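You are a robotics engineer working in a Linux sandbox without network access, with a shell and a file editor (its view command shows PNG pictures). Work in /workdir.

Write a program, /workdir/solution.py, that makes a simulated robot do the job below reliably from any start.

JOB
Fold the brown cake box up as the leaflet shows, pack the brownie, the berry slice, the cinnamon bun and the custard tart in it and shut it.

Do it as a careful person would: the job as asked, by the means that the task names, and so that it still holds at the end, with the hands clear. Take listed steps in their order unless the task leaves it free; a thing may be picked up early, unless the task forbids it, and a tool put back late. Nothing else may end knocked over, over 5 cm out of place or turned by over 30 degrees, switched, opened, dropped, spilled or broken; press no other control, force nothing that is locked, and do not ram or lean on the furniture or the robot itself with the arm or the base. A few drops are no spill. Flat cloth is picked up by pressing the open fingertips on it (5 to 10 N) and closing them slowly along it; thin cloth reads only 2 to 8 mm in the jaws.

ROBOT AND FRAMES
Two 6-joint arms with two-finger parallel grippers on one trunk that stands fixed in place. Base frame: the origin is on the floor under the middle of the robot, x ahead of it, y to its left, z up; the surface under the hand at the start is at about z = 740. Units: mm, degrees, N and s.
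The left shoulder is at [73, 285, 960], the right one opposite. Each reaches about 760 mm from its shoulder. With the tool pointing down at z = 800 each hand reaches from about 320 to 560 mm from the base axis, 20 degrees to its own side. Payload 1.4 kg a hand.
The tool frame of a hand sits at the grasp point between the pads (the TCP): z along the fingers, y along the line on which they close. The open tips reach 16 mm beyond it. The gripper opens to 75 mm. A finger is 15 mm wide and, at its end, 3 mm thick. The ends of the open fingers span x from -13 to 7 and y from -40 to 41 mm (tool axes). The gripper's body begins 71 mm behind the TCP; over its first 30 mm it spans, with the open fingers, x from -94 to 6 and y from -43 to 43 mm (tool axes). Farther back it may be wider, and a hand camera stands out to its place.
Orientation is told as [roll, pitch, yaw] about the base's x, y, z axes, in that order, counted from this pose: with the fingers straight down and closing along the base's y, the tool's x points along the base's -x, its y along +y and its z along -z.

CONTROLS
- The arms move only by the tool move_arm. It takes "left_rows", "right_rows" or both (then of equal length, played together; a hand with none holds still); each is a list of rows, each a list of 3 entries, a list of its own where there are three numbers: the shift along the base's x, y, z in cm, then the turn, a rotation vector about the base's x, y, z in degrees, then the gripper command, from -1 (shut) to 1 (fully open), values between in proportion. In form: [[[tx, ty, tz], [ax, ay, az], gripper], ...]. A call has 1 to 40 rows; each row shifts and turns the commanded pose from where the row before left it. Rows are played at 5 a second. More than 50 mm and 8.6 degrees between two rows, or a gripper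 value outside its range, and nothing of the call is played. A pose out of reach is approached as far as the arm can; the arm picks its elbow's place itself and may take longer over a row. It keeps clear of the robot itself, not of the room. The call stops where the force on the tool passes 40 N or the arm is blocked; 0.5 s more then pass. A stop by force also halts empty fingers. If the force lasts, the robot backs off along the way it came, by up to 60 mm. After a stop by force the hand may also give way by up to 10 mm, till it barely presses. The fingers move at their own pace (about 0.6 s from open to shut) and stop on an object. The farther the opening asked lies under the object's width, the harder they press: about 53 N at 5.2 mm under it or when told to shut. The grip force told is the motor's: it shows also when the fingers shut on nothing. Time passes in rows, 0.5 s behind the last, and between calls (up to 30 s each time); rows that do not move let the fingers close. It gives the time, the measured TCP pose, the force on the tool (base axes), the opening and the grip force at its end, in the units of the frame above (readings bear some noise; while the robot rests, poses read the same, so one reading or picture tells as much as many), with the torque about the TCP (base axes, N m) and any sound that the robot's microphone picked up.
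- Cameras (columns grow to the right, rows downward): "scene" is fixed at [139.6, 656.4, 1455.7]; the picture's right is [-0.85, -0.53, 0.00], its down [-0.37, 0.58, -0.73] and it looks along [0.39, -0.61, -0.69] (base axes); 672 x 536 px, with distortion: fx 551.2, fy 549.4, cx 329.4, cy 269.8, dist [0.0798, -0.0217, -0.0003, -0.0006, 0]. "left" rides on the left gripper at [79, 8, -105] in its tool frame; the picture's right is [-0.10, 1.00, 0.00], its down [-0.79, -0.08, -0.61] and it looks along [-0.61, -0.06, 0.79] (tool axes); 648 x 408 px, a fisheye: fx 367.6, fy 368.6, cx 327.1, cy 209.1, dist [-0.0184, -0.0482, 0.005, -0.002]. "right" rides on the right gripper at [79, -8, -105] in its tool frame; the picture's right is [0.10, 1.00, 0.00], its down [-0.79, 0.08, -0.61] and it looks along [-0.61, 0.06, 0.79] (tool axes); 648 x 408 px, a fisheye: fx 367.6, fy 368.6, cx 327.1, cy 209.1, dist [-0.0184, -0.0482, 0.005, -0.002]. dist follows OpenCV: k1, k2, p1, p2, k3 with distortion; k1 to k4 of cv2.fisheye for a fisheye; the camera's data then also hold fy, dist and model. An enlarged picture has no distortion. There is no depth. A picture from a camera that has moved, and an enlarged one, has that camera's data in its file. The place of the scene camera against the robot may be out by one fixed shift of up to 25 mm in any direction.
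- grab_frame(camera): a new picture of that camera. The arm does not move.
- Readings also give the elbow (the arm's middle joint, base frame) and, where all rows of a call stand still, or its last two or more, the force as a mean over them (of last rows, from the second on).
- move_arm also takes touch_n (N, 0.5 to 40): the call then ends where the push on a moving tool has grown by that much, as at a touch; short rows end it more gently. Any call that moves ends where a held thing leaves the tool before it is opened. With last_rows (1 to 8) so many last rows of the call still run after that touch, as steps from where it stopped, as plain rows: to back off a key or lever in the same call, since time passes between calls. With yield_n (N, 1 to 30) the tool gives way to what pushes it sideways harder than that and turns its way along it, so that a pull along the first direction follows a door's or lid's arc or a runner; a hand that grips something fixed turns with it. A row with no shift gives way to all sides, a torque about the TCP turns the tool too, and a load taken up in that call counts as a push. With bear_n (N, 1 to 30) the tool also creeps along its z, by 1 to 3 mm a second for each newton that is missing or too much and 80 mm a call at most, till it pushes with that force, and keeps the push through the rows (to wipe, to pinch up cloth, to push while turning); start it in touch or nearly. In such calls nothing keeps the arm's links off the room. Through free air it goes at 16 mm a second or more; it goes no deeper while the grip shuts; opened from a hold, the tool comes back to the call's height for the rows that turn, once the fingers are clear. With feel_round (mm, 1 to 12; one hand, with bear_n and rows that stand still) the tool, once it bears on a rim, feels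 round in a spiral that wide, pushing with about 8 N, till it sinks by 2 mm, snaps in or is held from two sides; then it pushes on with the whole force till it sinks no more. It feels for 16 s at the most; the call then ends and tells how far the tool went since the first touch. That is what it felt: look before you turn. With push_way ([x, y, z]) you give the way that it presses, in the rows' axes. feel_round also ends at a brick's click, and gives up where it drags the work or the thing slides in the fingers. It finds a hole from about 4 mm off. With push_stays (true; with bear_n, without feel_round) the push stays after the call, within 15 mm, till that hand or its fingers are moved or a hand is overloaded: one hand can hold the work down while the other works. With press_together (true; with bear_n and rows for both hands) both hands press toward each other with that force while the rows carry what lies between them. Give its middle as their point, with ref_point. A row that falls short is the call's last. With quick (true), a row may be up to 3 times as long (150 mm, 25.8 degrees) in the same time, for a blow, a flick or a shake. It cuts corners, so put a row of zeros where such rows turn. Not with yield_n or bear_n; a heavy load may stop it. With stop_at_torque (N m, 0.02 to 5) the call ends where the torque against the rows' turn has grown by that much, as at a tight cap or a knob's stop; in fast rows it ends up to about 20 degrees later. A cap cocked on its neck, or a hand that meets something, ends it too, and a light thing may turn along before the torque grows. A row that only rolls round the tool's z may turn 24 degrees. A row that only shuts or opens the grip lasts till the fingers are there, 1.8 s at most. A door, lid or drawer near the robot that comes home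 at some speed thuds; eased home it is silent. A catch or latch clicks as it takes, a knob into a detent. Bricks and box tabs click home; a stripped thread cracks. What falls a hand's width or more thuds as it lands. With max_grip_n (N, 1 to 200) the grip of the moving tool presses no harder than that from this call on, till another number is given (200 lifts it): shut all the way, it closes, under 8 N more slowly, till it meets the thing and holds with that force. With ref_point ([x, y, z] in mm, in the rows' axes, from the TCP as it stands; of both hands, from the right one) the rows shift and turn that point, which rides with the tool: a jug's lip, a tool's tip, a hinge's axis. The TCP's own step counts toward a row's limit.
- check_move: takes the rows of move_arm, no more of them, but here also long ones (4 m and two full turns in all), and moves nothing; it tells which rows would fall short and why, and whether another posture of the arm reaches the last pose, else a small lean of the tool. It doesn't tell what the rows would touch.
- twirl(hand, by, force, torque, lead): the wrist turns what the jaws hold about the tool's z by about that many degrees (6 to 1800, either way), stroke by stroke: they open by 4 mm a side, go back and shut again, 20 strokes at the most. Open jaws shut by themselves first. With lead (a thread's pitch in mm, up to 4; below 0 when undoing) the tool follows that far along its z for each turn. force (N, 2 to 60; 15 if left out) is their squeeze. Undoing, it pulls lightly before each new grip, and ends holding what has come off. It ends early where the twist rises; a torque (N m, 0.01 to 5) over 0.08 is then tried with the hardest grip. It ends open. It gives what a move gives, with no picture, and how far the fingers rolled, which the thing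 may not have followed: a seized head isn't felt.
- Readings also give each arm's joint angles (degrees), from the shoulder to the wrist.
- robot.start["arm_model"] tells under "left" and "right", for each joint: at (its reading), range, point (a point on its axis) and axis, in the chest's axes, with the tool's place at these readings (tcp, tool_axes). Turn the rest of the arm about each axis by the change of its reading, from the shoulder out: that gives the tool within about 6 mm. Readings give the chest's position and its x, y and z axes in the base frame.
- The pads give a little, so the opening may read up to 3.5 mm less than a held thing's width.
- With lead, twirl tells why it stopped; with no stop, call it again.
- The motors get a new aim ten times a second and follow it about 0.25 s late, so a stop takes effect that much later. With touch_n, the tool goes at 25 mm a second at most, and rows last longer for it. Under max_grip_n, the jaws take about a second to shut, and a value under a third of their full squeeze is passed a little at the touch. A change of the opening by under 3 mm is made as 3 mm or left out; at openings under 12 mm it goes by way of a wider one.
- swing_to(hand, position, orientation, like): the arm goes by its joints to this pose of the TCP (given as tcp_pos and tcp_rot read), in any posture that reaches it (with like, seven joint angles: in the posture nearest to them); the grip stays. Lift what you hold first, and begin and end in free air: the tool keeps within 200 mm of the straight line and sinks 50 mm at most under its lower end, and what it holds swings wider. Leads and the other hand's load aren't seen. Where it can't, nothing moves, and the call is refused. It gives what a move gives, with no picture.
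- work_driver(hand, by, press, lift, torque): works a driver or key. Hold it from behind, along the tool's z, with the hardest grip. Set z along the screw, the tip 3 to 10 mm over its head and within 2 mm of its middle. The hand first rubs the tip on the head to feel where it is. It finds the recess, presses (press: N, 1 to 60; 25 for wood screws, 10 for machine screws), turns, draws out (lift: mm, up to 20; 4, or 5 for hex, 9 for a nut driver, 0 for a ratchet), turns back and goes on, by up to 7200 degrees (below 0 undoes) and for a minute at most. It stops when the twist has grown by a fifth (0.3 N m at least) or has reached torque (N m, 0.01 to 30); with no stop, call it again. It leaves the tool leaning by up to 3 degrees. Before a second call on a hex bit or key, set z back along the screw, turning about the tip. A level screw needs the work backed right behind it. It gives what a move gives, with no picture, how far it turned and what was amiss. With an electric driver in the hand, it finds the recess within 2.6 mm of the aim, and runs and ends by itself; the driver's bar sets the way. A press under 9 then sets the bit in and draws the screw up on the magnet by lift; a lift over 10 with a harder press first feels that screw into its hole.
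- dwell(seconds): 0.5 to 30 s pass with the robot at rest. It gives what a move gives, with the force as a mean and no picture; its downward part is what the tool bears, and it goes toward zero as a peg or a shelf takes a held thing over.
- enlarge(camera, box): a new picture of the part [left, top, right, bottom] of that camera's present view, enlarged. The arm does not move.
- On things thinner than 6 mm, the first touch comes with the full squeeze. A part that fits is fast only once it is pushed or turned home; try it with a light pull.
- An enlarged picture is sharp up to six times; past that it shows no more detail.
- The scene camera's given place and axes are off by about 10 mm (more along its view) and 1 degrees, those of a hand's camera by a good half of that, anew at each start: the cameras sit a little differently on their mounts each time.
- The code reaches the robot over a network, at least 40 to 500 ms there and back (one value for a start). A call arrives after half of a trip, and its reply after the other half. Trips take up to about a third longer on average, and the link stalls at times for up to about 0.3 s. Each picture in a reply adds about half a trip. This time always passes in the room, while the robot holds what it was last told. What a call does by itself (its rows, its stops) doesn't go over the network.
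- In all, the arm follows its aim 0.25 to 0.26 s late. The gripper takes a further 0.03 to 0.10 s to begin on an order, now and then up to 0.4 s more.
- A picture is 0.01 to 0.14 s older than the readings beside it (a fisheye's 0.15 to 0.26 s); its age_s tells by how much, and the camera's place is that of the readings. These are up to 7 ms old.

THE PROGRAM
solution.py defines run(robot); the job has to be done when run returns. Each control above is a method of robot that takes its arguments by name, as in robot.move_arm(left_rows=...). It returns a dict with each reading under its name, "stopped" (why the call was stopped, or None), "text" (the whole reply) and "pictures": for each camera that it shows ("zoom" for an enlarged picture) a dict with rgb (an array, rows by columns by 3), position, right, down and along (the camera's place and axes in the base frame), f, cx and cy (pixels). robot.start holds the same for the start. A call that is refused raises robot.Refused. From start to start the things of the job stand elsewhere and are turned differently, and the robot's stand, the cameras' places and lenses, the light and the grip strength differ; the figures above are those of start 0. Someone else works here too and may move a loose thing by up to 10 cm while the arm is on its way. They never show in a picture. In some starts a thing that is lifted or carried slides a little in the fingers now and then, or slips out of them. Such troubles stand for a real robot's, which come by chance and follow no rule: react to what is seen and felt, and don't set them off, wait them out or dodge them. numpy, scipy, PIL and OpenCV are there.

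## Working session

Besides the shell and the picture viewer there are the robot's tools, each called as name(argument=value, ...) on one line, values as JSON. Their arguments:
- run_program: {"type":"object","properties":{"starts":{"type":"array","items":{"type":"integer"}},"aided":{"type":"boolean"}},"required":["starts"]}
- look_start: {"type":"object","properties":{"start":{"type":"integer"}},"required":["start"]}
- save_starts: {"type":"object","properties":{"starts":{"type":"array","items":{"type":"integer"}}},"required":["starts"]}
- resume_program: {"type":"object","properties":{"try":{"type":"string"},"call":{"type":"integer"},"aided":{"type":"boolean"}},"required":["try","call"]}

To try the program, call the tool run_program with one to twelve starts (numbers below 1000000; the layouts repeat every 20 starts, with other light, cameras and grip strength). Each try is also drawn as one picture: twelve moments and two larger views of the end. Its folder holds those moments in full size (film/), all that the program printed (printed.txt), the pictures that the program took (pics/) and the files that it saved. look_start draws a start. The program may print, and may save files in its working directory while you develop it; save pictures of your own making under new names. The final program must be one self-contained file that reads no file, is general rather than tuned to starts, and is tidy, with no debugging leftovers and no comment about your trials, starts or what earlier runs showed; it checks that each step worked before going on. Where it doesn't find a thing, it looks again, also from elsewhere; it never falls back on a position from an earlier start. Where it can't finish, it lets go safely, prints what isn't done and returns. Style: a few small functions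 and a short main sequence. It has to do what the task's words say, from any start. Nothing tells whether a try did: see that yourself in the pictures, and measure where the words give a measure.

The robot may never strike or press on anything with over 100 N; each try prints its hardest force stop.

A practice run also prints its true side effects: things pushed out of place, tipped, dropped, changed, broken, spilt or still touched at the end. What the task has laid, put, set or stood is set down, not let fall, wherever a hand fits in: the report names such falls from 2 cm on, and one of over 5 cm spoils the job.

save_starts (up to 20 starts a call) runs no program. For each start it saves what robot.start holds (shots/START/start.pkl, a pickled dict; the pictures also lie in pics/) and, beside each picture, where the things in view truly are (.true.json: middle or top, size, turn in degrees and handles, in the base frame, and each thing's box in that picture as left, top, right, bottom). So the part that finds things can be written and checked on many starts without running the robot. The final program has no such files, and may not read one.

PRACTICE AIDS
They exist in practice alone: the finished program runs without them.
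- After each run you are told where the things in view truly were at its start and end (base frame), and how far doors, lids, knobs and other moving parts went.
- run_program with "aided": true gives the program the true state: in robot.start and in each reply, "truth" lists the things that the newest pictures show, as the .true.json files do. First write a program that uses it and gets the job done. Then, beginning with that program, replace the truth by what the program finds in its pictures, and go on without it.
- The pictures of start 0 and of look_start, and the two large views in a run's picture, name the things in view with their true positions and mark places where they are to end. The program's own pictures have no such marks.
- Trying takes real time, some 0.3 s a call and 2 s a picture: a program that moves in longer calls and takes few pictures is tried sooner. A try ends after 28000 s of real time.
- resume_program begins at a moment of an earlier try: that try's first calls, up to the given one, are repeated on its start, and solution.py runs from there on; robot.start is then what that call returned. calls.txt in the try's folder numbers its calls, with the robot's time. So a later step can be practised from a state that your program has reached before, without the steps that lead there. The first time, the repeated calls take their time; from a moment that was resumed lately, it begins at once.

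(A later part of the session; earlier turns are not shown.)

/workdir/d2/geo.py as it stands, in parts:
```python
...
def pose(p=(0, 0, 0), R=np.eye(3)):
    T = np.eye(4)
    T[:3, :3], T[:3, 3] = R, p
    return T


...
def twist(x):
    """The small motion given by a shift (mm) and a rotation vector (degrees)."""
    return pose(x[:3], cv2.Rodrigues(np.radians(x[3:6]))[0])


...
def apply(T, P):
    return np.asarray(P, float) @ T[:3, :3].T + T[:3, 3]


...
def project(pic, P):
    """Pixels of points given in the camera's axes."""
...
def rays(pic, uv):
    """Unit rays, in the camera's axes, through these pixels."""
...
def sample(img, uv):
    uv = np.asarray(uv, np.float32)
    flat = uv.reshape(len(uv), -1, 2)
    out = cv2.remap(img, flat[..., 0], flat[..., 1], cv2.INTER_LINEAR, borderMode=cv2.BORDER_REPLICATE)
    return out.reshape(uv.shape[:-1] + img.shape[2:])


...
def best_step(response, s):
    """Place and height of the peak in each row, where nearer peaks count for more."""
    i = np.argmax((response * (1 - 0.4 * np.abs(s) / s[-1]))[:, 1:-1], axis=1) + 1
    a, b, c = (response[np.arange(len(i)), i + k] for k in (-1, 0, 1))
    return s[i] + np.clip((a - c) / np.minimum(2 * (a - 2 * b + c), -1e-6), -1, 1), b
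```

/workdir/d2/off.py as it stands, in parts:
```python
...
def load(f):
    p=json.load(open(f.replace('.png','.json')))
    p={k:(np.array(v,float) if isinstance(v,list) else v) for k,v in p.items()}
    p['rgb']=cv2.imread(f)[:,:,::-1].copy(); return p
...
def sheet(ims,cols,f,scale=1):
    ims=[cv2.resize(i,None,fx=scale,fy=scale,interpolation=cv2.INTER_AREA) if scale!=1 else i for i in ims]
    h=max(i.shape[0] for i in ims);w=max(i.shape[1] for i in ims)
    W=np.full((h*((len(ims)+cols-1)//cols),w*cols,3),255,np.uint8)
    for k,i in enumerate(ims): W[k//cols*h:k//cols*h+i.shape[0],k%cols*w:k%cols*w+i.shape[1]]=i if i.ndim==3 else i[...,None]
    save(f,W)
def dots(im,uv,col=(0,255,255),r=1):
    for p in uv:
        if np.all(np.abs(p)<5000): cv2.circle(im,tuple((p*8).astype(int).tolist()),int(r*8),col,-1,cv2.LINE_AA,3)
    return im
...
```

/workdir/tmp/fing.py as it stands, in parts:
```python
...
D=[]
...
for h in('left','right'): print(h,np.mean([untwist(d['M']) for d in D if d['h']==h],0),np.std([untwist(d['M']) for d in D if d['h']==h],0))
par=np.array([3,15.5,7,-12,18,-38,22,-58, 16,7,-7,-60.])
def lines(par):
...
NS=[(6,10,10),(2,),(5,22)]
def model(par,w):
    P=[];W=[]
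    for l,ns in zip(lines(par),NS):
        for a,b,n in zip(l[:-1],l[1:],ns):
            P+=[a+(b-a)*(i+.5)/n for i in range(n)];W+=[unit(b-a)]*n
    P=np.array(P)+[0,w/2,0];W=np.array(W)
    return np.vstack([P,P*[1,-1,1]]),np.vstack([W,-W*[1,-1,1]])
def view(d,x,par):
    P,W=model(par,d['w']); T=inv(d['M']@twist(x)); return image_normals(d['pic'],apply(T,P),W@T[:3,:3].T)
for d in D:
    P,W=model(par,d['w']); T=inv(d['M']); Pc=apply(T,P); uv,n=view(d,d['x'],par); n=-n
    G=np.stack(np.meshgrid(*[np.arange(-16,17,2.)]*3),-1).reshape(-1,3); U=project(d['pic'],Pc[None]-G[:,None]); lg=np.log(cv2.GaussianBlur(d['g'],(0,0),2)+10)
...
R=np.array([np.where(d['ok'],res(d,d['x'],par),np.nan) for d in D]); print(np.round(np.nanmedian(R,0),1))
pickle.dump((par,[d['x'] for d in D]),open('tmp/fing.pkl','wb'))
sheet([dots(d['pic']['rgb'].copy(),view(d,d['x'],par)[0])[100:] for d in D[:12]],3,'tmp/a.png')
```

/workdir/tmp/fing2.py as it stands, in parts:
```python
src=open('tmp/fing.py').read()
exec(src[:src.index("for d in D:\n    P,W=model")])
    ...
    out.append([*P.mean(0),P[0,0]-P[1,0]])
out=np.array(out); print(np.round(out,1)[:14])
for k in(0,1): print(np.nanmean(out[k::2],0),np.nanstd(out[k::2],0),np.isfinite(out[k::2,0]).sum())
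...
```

View /workdir/tmp/a.png

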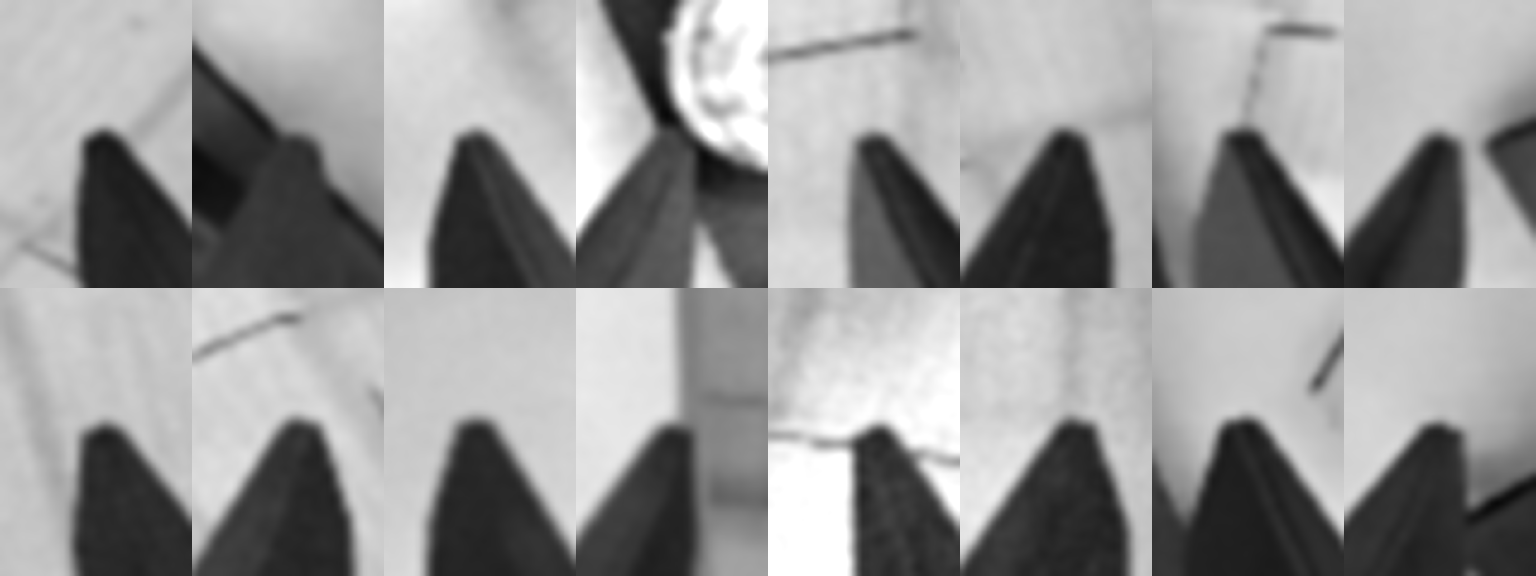

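```bash
cd /workdir; cat > tmp/fing3.py <<'E'
src=open('tmp/fing.py').read()
exec(src[:src.index("par=np.array([3,15.5")])
par0,xs=pickle.load(open('tmp/fing.pkl','rb'))
# outer edge y at fixed z's; inner edge x at fixed z's
ZO=[15.5,-15,-25,-48]; 
par=np.array([2.8,7,9.5,19, 0,-7,-40.,0])
def lines(p):
    return [np.array([[6.5,p[3],ZO[3]],[6.5,p[2],ZO[2]],[6.5,p[1],ZO[1]],[6.5,p[0],ZO[0]]]),np.array([[6.5,2.4,15.5],[6.5,.6,15.5]]),np.array([[5.5,p[4],16],[p[5],p[4],16],[p[6],p[7],-30]])]
NS=[(9,4,10),(2,),(5,16)]
exec(src[src.index("def model("):src.index("for d in D:\n    P,W=model")])
def search(d):
    P,W=model(par,d['w']); T=inv(d['M']); Pc=apply(T,P); uv,n=view(d,np.zeros(6),par); n=-n
    G=np.stack(np.meshgrid(*[np.arange(-18,19,1.5)]*3),-1).reshape(-1,3); U=project(d['pic'],Pc[None]-G[:,None]); lg=np.log(cv2.GaussianBlur(d['g'],(0,0),1.5)+10)
    wt=np.where(P[:,2]>12,3,1)
    sc=np.clip(sample(lg,U+3*n)-sample(lg,U-3*n),-.5,.5)@wt; d['x']=np.r_[G[sc.argmax()],0,0,0]
def res(d,x,par):
    P,_=model(par,d['w']); return ((project(d['pic'],apply(inv(d['M']@twist(x)),P))-d['t'])*d['n']).sum(1)*d['ok']
for it,reach in enumerate((10,8,5,8,5,4,3,3)):
    for d in D:
        if it in(0,3): search(d)
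        uv,n=view(d,d['x'],par); n=-n; s=np.arange(-reach-1,reach+2.); pr=sample(d['g'],uv[:,None]+s[None,:,None]*n[:,None])
        off,st=best_step(pr[:,2:]-pr[:,:-2],s[1:-1]); d['t']=uv+off[:,None]*n; d['n']=n; d['ok']=((st>8)&(uv[:,1]<400))*np.where(model(par,0)[0][:,2]>12,2,1)
    sig=np.array([4,4,4,.4,.4,.4])
    for k in range(2):
        for d in D: d['x']=least_squares(lambda x:np.r_[res(d,x,par),x/sig],d['x'],loss='soft_l1',max_nfev=8).x
        m=np.mean([d['x'] for d in D],0)
        for d in D: d['x']=d['x']-m*[0,0,0,1,1,1]
        p0=par.copy(); p0[[0,4,7]]=2.8,0,0
        par=least_squares(lambda p:np.r_[np.concatenate([res(d,d['x'],p) for d in D]),(p-p0)*[20,0,0,0,20,0,0,3]],par,loss='soft_l1',max_nfev=6).x
    print(it,par,m,np.median([np.abs(res(d,d['x'],par))[d['ok']>0].mean() for d in D]))
print(np.std([d['x'] for d in D],0)); 
for k in(0,1):print(np.mean([d['x'] for d in D[k::2]],0))
R=np.array([np.where(d['ok'],res(d,d['x'],par),np.nan) for d in D]); print(np.round(np.nanmedian(R,0),1))
print(np.round([np.abs(res(d,d['x'],par))[d['ok']>0].mean() for d in D],1))
sheet([dots(d['pic']['rgb'].copy(),view(d,d['x'],par)[0],r=.7)[120:330,120:530] for d in D[:16]],4,'tmp/a.png')
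E
time python3 tmp/fing3.py
```

```text
left [  79.54    8.15 -105.89  -28.46  -31.38   91.77] [0.14 0.19 0.16 0.06 0.07 0.07]
right [  79.59   -7.44 -104.47  -30.57  -27.75   81.1 ] [0.83 0.16 0.63 0.05 0.07 0.08]
0 [ -5.97  -0.35   0.18   8.59   1.72 -17.27 -37.79  -1.57] [-0.56 11.04  2.71  2.63  0.19 -0.09] 4.731826491104701
1 [ -9.01  -2.18  -1.36   6.48   2.34 -21.95 -37.93  -1.66] [-0.51 12.41  2.41  0.22  0.15 -0.1 ] 1.4228450610631553
2 [ -8.29  -2.56  -1.31   6.25   2.37 -22.81 -43.19  -0.5 ] [-0.5  12.39  2.53 -0.01  0.14 -0.1 ] 1.2177602762639483
3 [-11.11  -2.86  -2.01   5.68   2.44 -23.55 -43.46  -0.43] [-0.24 12.71  2.34  0.17  0.02 -0.03] 0.9315852164530405
4 [-10.26  -3.27  -1.97   5.26   2.47 -23.91 -43.12  -0.57] [-0.63 12.75  2.43  0.09  0.16 -0.06] 1.280746209964621
5 [ -9.88  -3.3   -1.97   5.25   2.48 -24.36 -50.56   1.04] [-0.92 12.66  2.51 -0.02  0.25 -0.09] 1.7852372181967207
6 [ -9.23  -3.26  -1.88   5.35   2.29 -24.5  -75.97   6.84] [-1.   12.38  2.85 -0.08  0.27 -0.1 ] 1.8754294694158933
7 [ -8.71  -3.25  -1.89   5.49   2.04 -24.05 -81.64   8.05] [-0.94 12.13  3.34 -0.05  0.25 -0.06] 1.7024446623266778
[5.06 3.64 7.69 0.37 2.6  0.48]
[-5.38 11.87  3.64 -0.15  2.27 -0.34]
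[ 3.5  12.4   3.05  0.15 -2.27  0.34]
[-0.2  0.4  1.   1.6  2.   2.6  2.4  1.6  0.7  0.4  0.7  0.9  1.1  1.3  2.   1.8  3.2 -2.3  0.3  2.2  1.8 -1.4  nan  nan  7.1  3.5  2.  -1.9 -3.3 -2.9 -1.4 -1.1 -1.5
 -1.8 -2.  -1.9 -1.8 -1.9 -1.7 -1.7 -1.6 -1.6 -1.4 -1.3 -1.3 -1.4 -2.1 -1.7 -1.3 -0.9 -0.4  0.  -0.6 -1.6 -2.3 -2.3 -2.  -1.7 -1.5 -1.5 -0.7  2.7  2.6  3.4  1.4  0.7
 -1.7  nan  5.9 -0.8 -2.1  4.   4.9  2.   3.1  3.7  4.8  2.1  1.8  1.4  1.2  1.4  1.4  1.4  1.5  1.6  1.7  1.8  1.8  1.9  1.9  2. ]
[1.7 1.9 1.7 1.8 1.7 1.7 1.7 1.7 1.9 1.7 1.7 1.7 1.6 1.6 1.7 1.8 1.6 1.8 1.6 1.8 1.8 1.7 1.7 1.7 1.7 2.  1.7 1.7 1.6 1.7 1.7 1.7 1.6 1.8 1.6 1.7 1.7 1.7 1.6 1.8]/workdir/tmp/fing3.py:33: RuntimeWarning: All-NaN slice encountered
  R=np.array([np.where(d['ok'],res(d,d['x'],par),np.nan) for d in D]); print(np.round(np.nanmedian(R,0),1))

real	0m24.898s
user	0m35.998s
sys	0m1.417s
```

View /workdir/tmp/a.png

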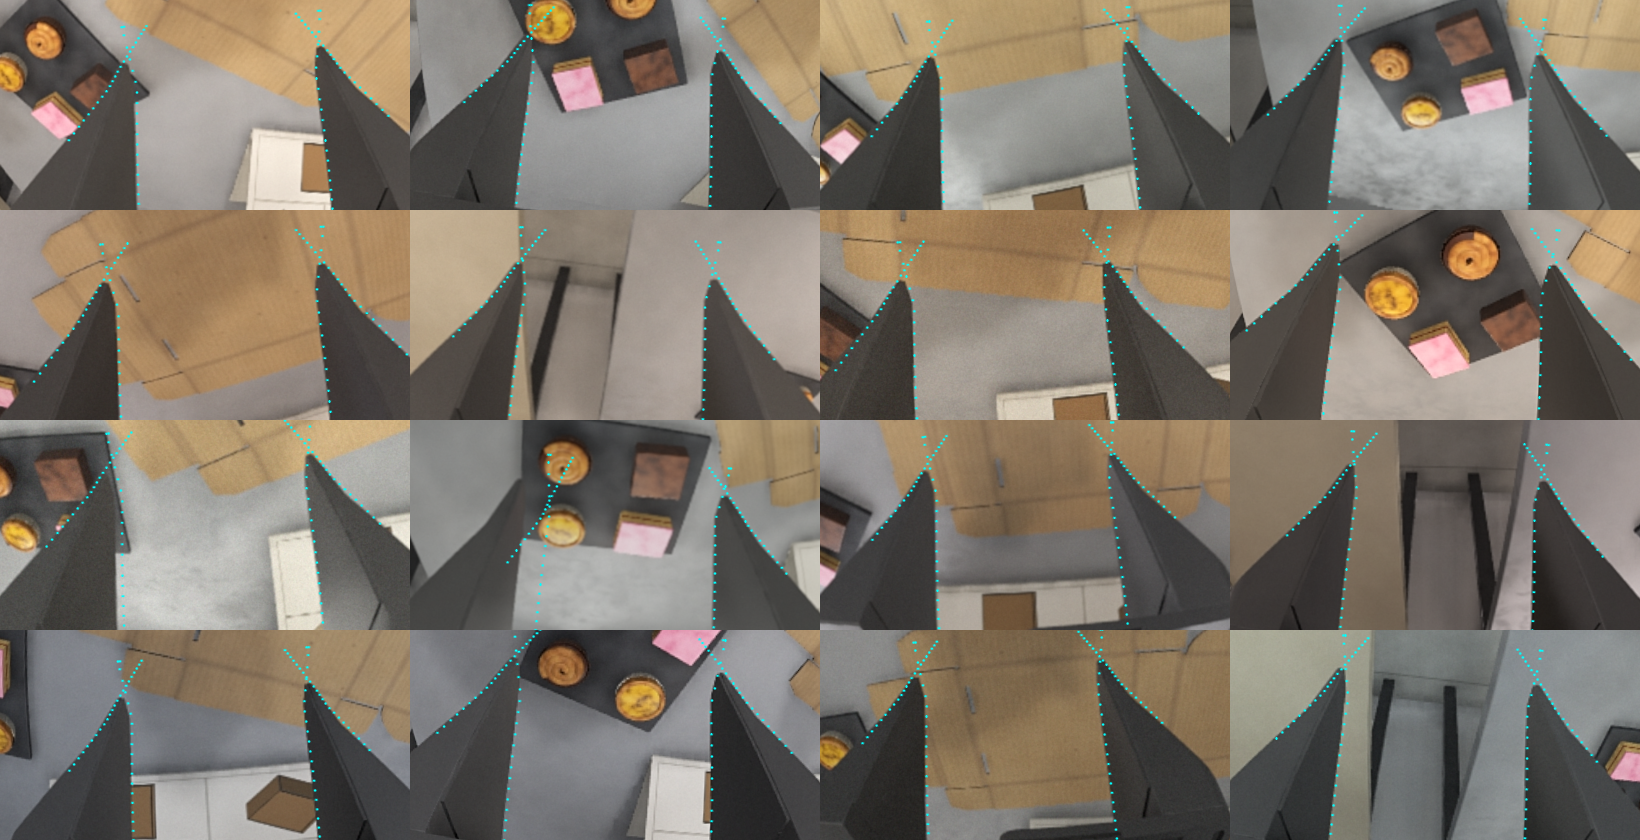

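```bash
cd /workdir; cat > tmp/fing4.py <<'E'
src=open('tmp/fing2.py').read()
exec(src[:src.index("out=np.array(out)")].replace("2.6","2.8"))
out=np.array(out); IN=[];OUT=[]
for d,o in zip(D,out):
    if not np.isfinite(o[0]) or abs(o[3])>1.5: continue
    M=pose(np.array([6.5,0,15.3])-o[:3])@d['M']
    for s in(1,-1):
        u=project(d['pic'],apply(inv(M),[[6.5,s*(d['w']/2+1.4),15.3]]))[0]
        c=u[0]
        for y in range(int(u[1])+3,min(int(u[1])+175,405)):
            row=d['g'][y]; i=int(round(c)); g=np.gradient(row)
            thr=row[i]+25; a=i;b=i
            while a>5 and row[a]<thr: a-=1
            while b<640 and row[b]<thr: b+=1
            if a<=5 or b>=640: break
            def sub(j):
                j=j-2+np.argmax(np.abs(g[j-2:j+3])); A,B,C=np.abs(g[j-1:j+2]); return j+(A-C)/min(2*(A-2*B+C),-1e-6)
            c=(a+b)/2; e=[sub(a),sub(b)][::s]
            r=rays(d['pic'],[[e[0],y],[e[1],y]])@M[:3,:3].T; O=M[:3,3]
            P=O+r[0]*(s*d['w']/2-O[1])/r[0,1]; IN.append([y-u[1],*P,(d['h']=='left')==(s==1)])
            P=O+r[1]*(6.5-O[0])/r[1,0]; OUT.append([y-u[1],P[0],P[1]*s-d['w']/2,P[2],(d['h']=='left')==(s==1)])
IN=np.array(IN);OUT=np.array(OUT)
for lo in (3,6,10,15,20,25,30,40,50,60,70,80,100,120,140,160):
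    f=lambda A,k:np.median(A[(A[:,0]>=lo)&(A[:,0]<lo+3)&(A[:,4]==k)],0)[1:4]
    print(lo,f(IN,0)[[0,2]],f(IN,1)[[0,2]],'  ',f(OUT,0)[1:],f(OUT,1)[1:])
E
python3 tmp/fing4.py
```

```text
left [  79.54    8.15 -105.89  -28.46  -31.38   91.77] [0.14 0.19 0.16 0.06 0.07 0.07]
right [  79.59   -7.44 -104.47  -30.57  -27.75   81.1 ] [0.83 0.16 0.63 0.05 0.07 0.08]
3 [ 3.87 15.79] [ 3.52 17.04]    [ 2.97 12.39] [ 2.83 11.78]
6 [ 2.43 15.73] [ 2.09 17.23]    [ 3.31 10.33] [3.25 9.65]
10 [ 0.41 15.82] [ 0.11 17.27]    [3.75 7.74] [3.75 6.84]
15 [-2.08 15.74] [-2.33 17.3 ]    [4.33 4.63] [4.29 3.45]
20 [-4.47 15.59] [-4.62 17.1 ]    [4.86 1.53] [4.86 0.11]
25 [-6.15 14.34] [-6.5  16.32]    [ 5.41 -1.42] [ 5.44 -3.05]
30 [-7.59 12.78] [-7.94 14.69]    [ 5.91 -4.26] [ 5.93 -6.1 ]
40 [-10.3    9.57] [-10.67  11.76]    [ 7.02 -9.71] [  7.09 -11.92]
50 [-13.15   6.52] [-13.44   8.76]    [  8.86 -14.86] [  9.29 -17.5 ]
60 [-15.87   3.42] [-16.19   5.64]    [ 10.89 -19.58] [ 11.55 -22.68]
70 [-18.51   0.36] [-18.69   2.44]    [ 13.39 -24.34] [ 13.66 -27.73]
80 [-20.72  -3.21] [-20.76  -1.58]    [ 15.24 -29.1 ] [ 15.7  -32.56]
100 [-25.34 -10.04] [-24.76  -8.49]    [ 19.22 -37.81] [ 19.5  -41.64]
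120 [-29.79 -16.4 ] [-28.57 -15.2 ]    [ 22.   -45.92] [ 22.52 -49.96]
140 [-34.32 -23.13] [-31.97 -22.5 ]    [ 24.42 -53.91] [ 22.87 -56.8 ]
160 [-38.75 -29.87] [-35.73 -29.38]    [ 23.61 -60.39] [ 22.86 -62.95]
```

```bash
cd /workdir; python3 - <<'E'
s=open('tmp/fing3.py').read()
i=s.index("ZO=");j=s.index("exec(src[src.index(\"def model(\")")
s=s[:i]+'''ZS=np.array([-46,-36,-9,14, 16,16,2,-20.])
par=np.array([6.5,21.5, 6.5,17.7, 6.5,6.7, 6.5,2.7,  4.5,0, -5.3,0, -18,0, -31,0]); P0=par.copy()
def lines(p):
    V=np.c_[p.reshape(-1,2),ZS]
    return [V[:4],np.array([[6.5,2.0,15.3],[6.5,.8,15.3]]),V[4:]]
NS=[(4,9,9),(2,),(5,6,8)]
'''+s[j:]
s=s.replace("p0=par.copy(); p0[[0,4,7]]=2.8,0,0","p0=P0").replace("(p-p0)*[20,0,0,0,20,0,0,3]","(p-p0)*[1,1,1,1,1,1,5,1,5,5,1,5,1,5,1,3]").replace("(10,8,5,8,5,4,3,3)","(5,4,3,4,3,3)")
open('tmp/fing3.py','w').write(s)
E
python3 tmp/fing3.py
```

```text
left [  79.54    8.15 -105.89  -28.46  -31.38   91.77] [0.14 0.19 0.16 0.06 0.07 0.07]
right [  79.59   -7.44 -104.47  -30.57  -27.75   81.1 ] [0.83 0.16 0.63 0.05 0.07 0.08]
0 [  6.66  22.07   6.95  17.53   5.89   7.58   6.58   3.03   4.49  -0.22  -4.64  -0.11 -17.99   0.11 -35.69   1.03] [-0.29 -1.33  1.84 -0.13  0.08 -0.04] 0.6921756994544719
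1 [  6.88  23.3    6.93  19.24   6.77   7.98   6.57   4.05   4.51  -0.41  -3.26  -0.31 -19.54   0.6  -37.68   1.64] [-0.3  -2.62  1.65 -0.47  0.08 -0.05] 1.085268628587429
2 [  7.16  23.86   6.62  20.41   7.6    7.95   7.2    4.15   4.54  -0.54  -2.34  -0.42 -18.77   0.5  -40.1    2.29] [-0.18 -3.38  1.56 -0.2   0.03 -0.02] 0.5398842859774433
3 [  7.62  24.4    6.66  21.45   8.5    7.95   7.92   4.23   4.55  -0.62  -1.37  -0.53 -18.97   0.66 -39.64   2.31] [-0.22 -4.23  1.41 -0.32  0.05 -0.05] 1.0468435403381346
4 [  7.62  24.37   6.82  21.33   8.61   7.9    8.52   3.79   4.49  -0.68  -1.28  -0.54 -17.06   0.26 -38.35   2.  ] [-0.25 -4.31  1.4  -0.    0.06 -0.03] 0.4742157646601739
5 [  7.84  24.1    7.02  21.06   8.63   7.82   8.76   3.56   4.49  -0.7   -1.25  -0.56 -16.49   0.1  -37.44   1.78] [-0.28 -4.29  1.49  0.    0.07 -0.04] 0.5257407624592327
[3.34 4.7  6.66 0.3  0.17 0.35]
[-0.24 -4.81  1.47 -0.03 -0.05 -0.19]
[-0.31 -3.77  1.51  0.03  0.05  0.19]
[ 0.5  0.3  0.2  0.4  0.4  0.4  0.4  0.3  0.3  0.3  0.3  0.3  0.3  0.3  0.4  0.4  0.4  0.4  0.4  0.3  0.3  0.6  0.8  nan -0.6 -0.8 -0.8 -0.9 -0.7 -0.8 -0.8 -0.4 -0.6
 -0.6 -0.5 -0.4 -0.4 -0.4 -0.6 -0.6 -0.6 -0.6 -0.6 -0.4 -0.6 -0.4 -0.4 -0.3 -0.3 -0.4 -0.4 -0.4 -0.4 -0.4 -0.5 -0.5 -0.4 -0.3 -0.3 -0.3 -0.3 -0.3 -0.3 -0.4 -0.8  nan
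  nan  1.   0.8  0.7  0.7  1.1  1.   1.   0.4  0.4  0.4  0.4  0.7  0.5  0.5  0.5  0.5  0.5  0.5  0.4]
[0.8 0.5 0.5 0.6 0.5 0.6 0.5 0.5 1.  0.5 0.5 0.5 0.5 0.5 0.5 0.6 0.5 0.6 0.5 0.5 0.6 0.5 0.5 0.6 0.6 0.5 0.6 0.6 0.5 0.5 0.5 0.6 0.5 0.6 0.5 0.5 0.5 0.6 0.5 0.5]/workdir/tmp/fing3.py:34: RuntimeWarning: All-NaN slice encountered
  R=np.array([np.where(d['ok'],res(d,d['x'],par),np.nan) for d in D]); print(np.round(np.nanmedian(R,0),1))
```

View /workdir/tmp/a.png

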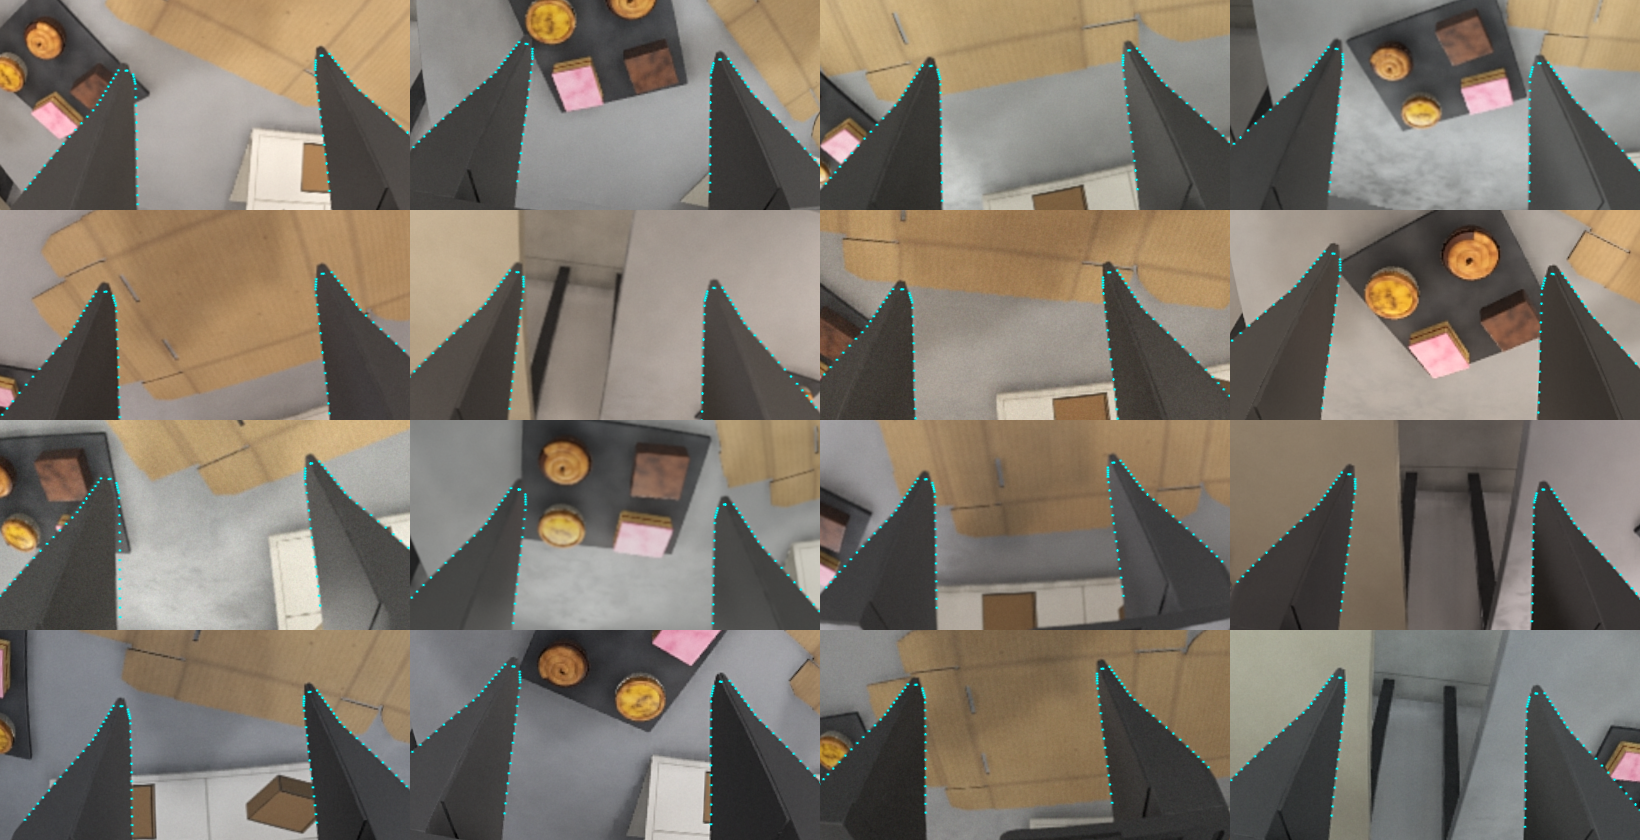

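```bash
cd /workdir; sed -i "/for d in D: d\['x'\]=d\['x'\]-m/d; s/sig=np.array(\[4,4,4,.4,.4,.4\])/sig=np.array([4,4,4,1,1,1])*[1,1,1,*[(.02,.02,.02,.1,.3,.3)[it]]*3]/" tmp/fing3.py; python3 tmp/fing3.py
```

```text
left [  79.54    8.15 -105.89  -28.46  -31.38   91.77] [0.14 0.19 0.16 0.06 0.07 0.07]
right [  79.59   -7.44 -104.47  -30.57  -27.75   81.1 ] [0.83 0.16 0.63 0.05 0.07 0.08]
0 [  6.35  21.99   6.62  17.44   5.54   7.55   6.51   2.78   4.52  -0.11  -5.01  -0.02 -17.73   0.03 -36.33   1.12] [-0.09 -0.91  1.83 -0.    0.   -0.02] 0.4213819046767257
1 [  6.15  22.16   6.41  17.63   5.29   7.74   6.45   2.81   4.5   -0.07  -4.96  -0.02 -17.98   0.1  -37.53   1.38] [-0.09 -0.86  1.76 -0.    0.   -0.02] 0.4096137883999453
2 [  6.05  22.22   6.27  17.76   5.2    7.81   6.41   2.83   4.5   -0.06  -4.98  -0.01 -18.1    0.13 -37.73   1.43] [-0.09 -0.83  1.74 -0.    0.   -0.02] 0.39557781745605025
3 [  6.06  22.22   6.3   17.76   5.22   7.81   6.4    2.85   4.52  -0.08  -5.02  -0.01 -18.2    0.14 -37.64   1.4 ] [-0.13 -0.84  1.79  0.01  0.02 -0.02] 0.2503276105714294
4 [  5.97  22.35   6.25  17.81   5.26   7.76   6.4    2.82   4.5   -0.06  -4.97  -0.02 -18.07   0.12 -37.33   1.34] [-0.3  -0.94  1.77 -0.05  0.08 -0.05] 0.17326672269383905
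5 [  5.98  22.34   6.26  17.78   5.26   7.75   6.4    2.81   4.5   -0.06  -4.95  -0.02 -18.03   0.11 -37.3    1.33] [-0.32 -0.94  1.77 -0.05  0.09 -0.05] 0.1706783164597836
[3.44 4.53 6.74 0.27 0.19 0.3 ]
[ 0.14 -1.44  1.77 -0.06  0.02 -0.05]
[-0.79 -0.44  1.76 -0.04  0.16 -0.05]
[ 0.  -0.1 -0.  -0.1 -0.  -0.1 -0.   0.   0.1  0.1  0.1  0.1  0.1 -0.2 -0.2 -0.1 -0.1 -0.1 -0.1 -0.  -0.   0.1 -0.1  0.1  0.1  0.  -0.  -0.1  0.  -0.1 -0.  -0.  -0.
 -0.1 -0.   0.   0.   0.  -0.  -0.  -0.  -0.  -0.   0.1  0.1  0.  -0.   0.  -0.   0.   0.1  0.1  0.1  0.2  0.2  0.1 -0.1 -0.1 -0.1 -0.1 -0.   0.   0.   0.   0.1 -0.3
  0.  -0.  -0.1 -0.   0.   0.1  0.1  0.1  0.   0.  -0.   0.1  0.   0.  -0.  -0.  -0.   0.   0.   0. ]
[0.4 0.3 0.1 0.2 0.1 0.2 0.2 0.2 0.8 0.2 0.2 0.1 0.1 0.1 0.2 0.2 0.1 0.1 0.2 0.3 0.2 0.1 0.2 0.2 0.2 0.2 0.2 0.1 0.2 0.1 0.2 0.2 0.1 0.2 0.2 0.1 0.1 0.1 0.2 0.2]
```

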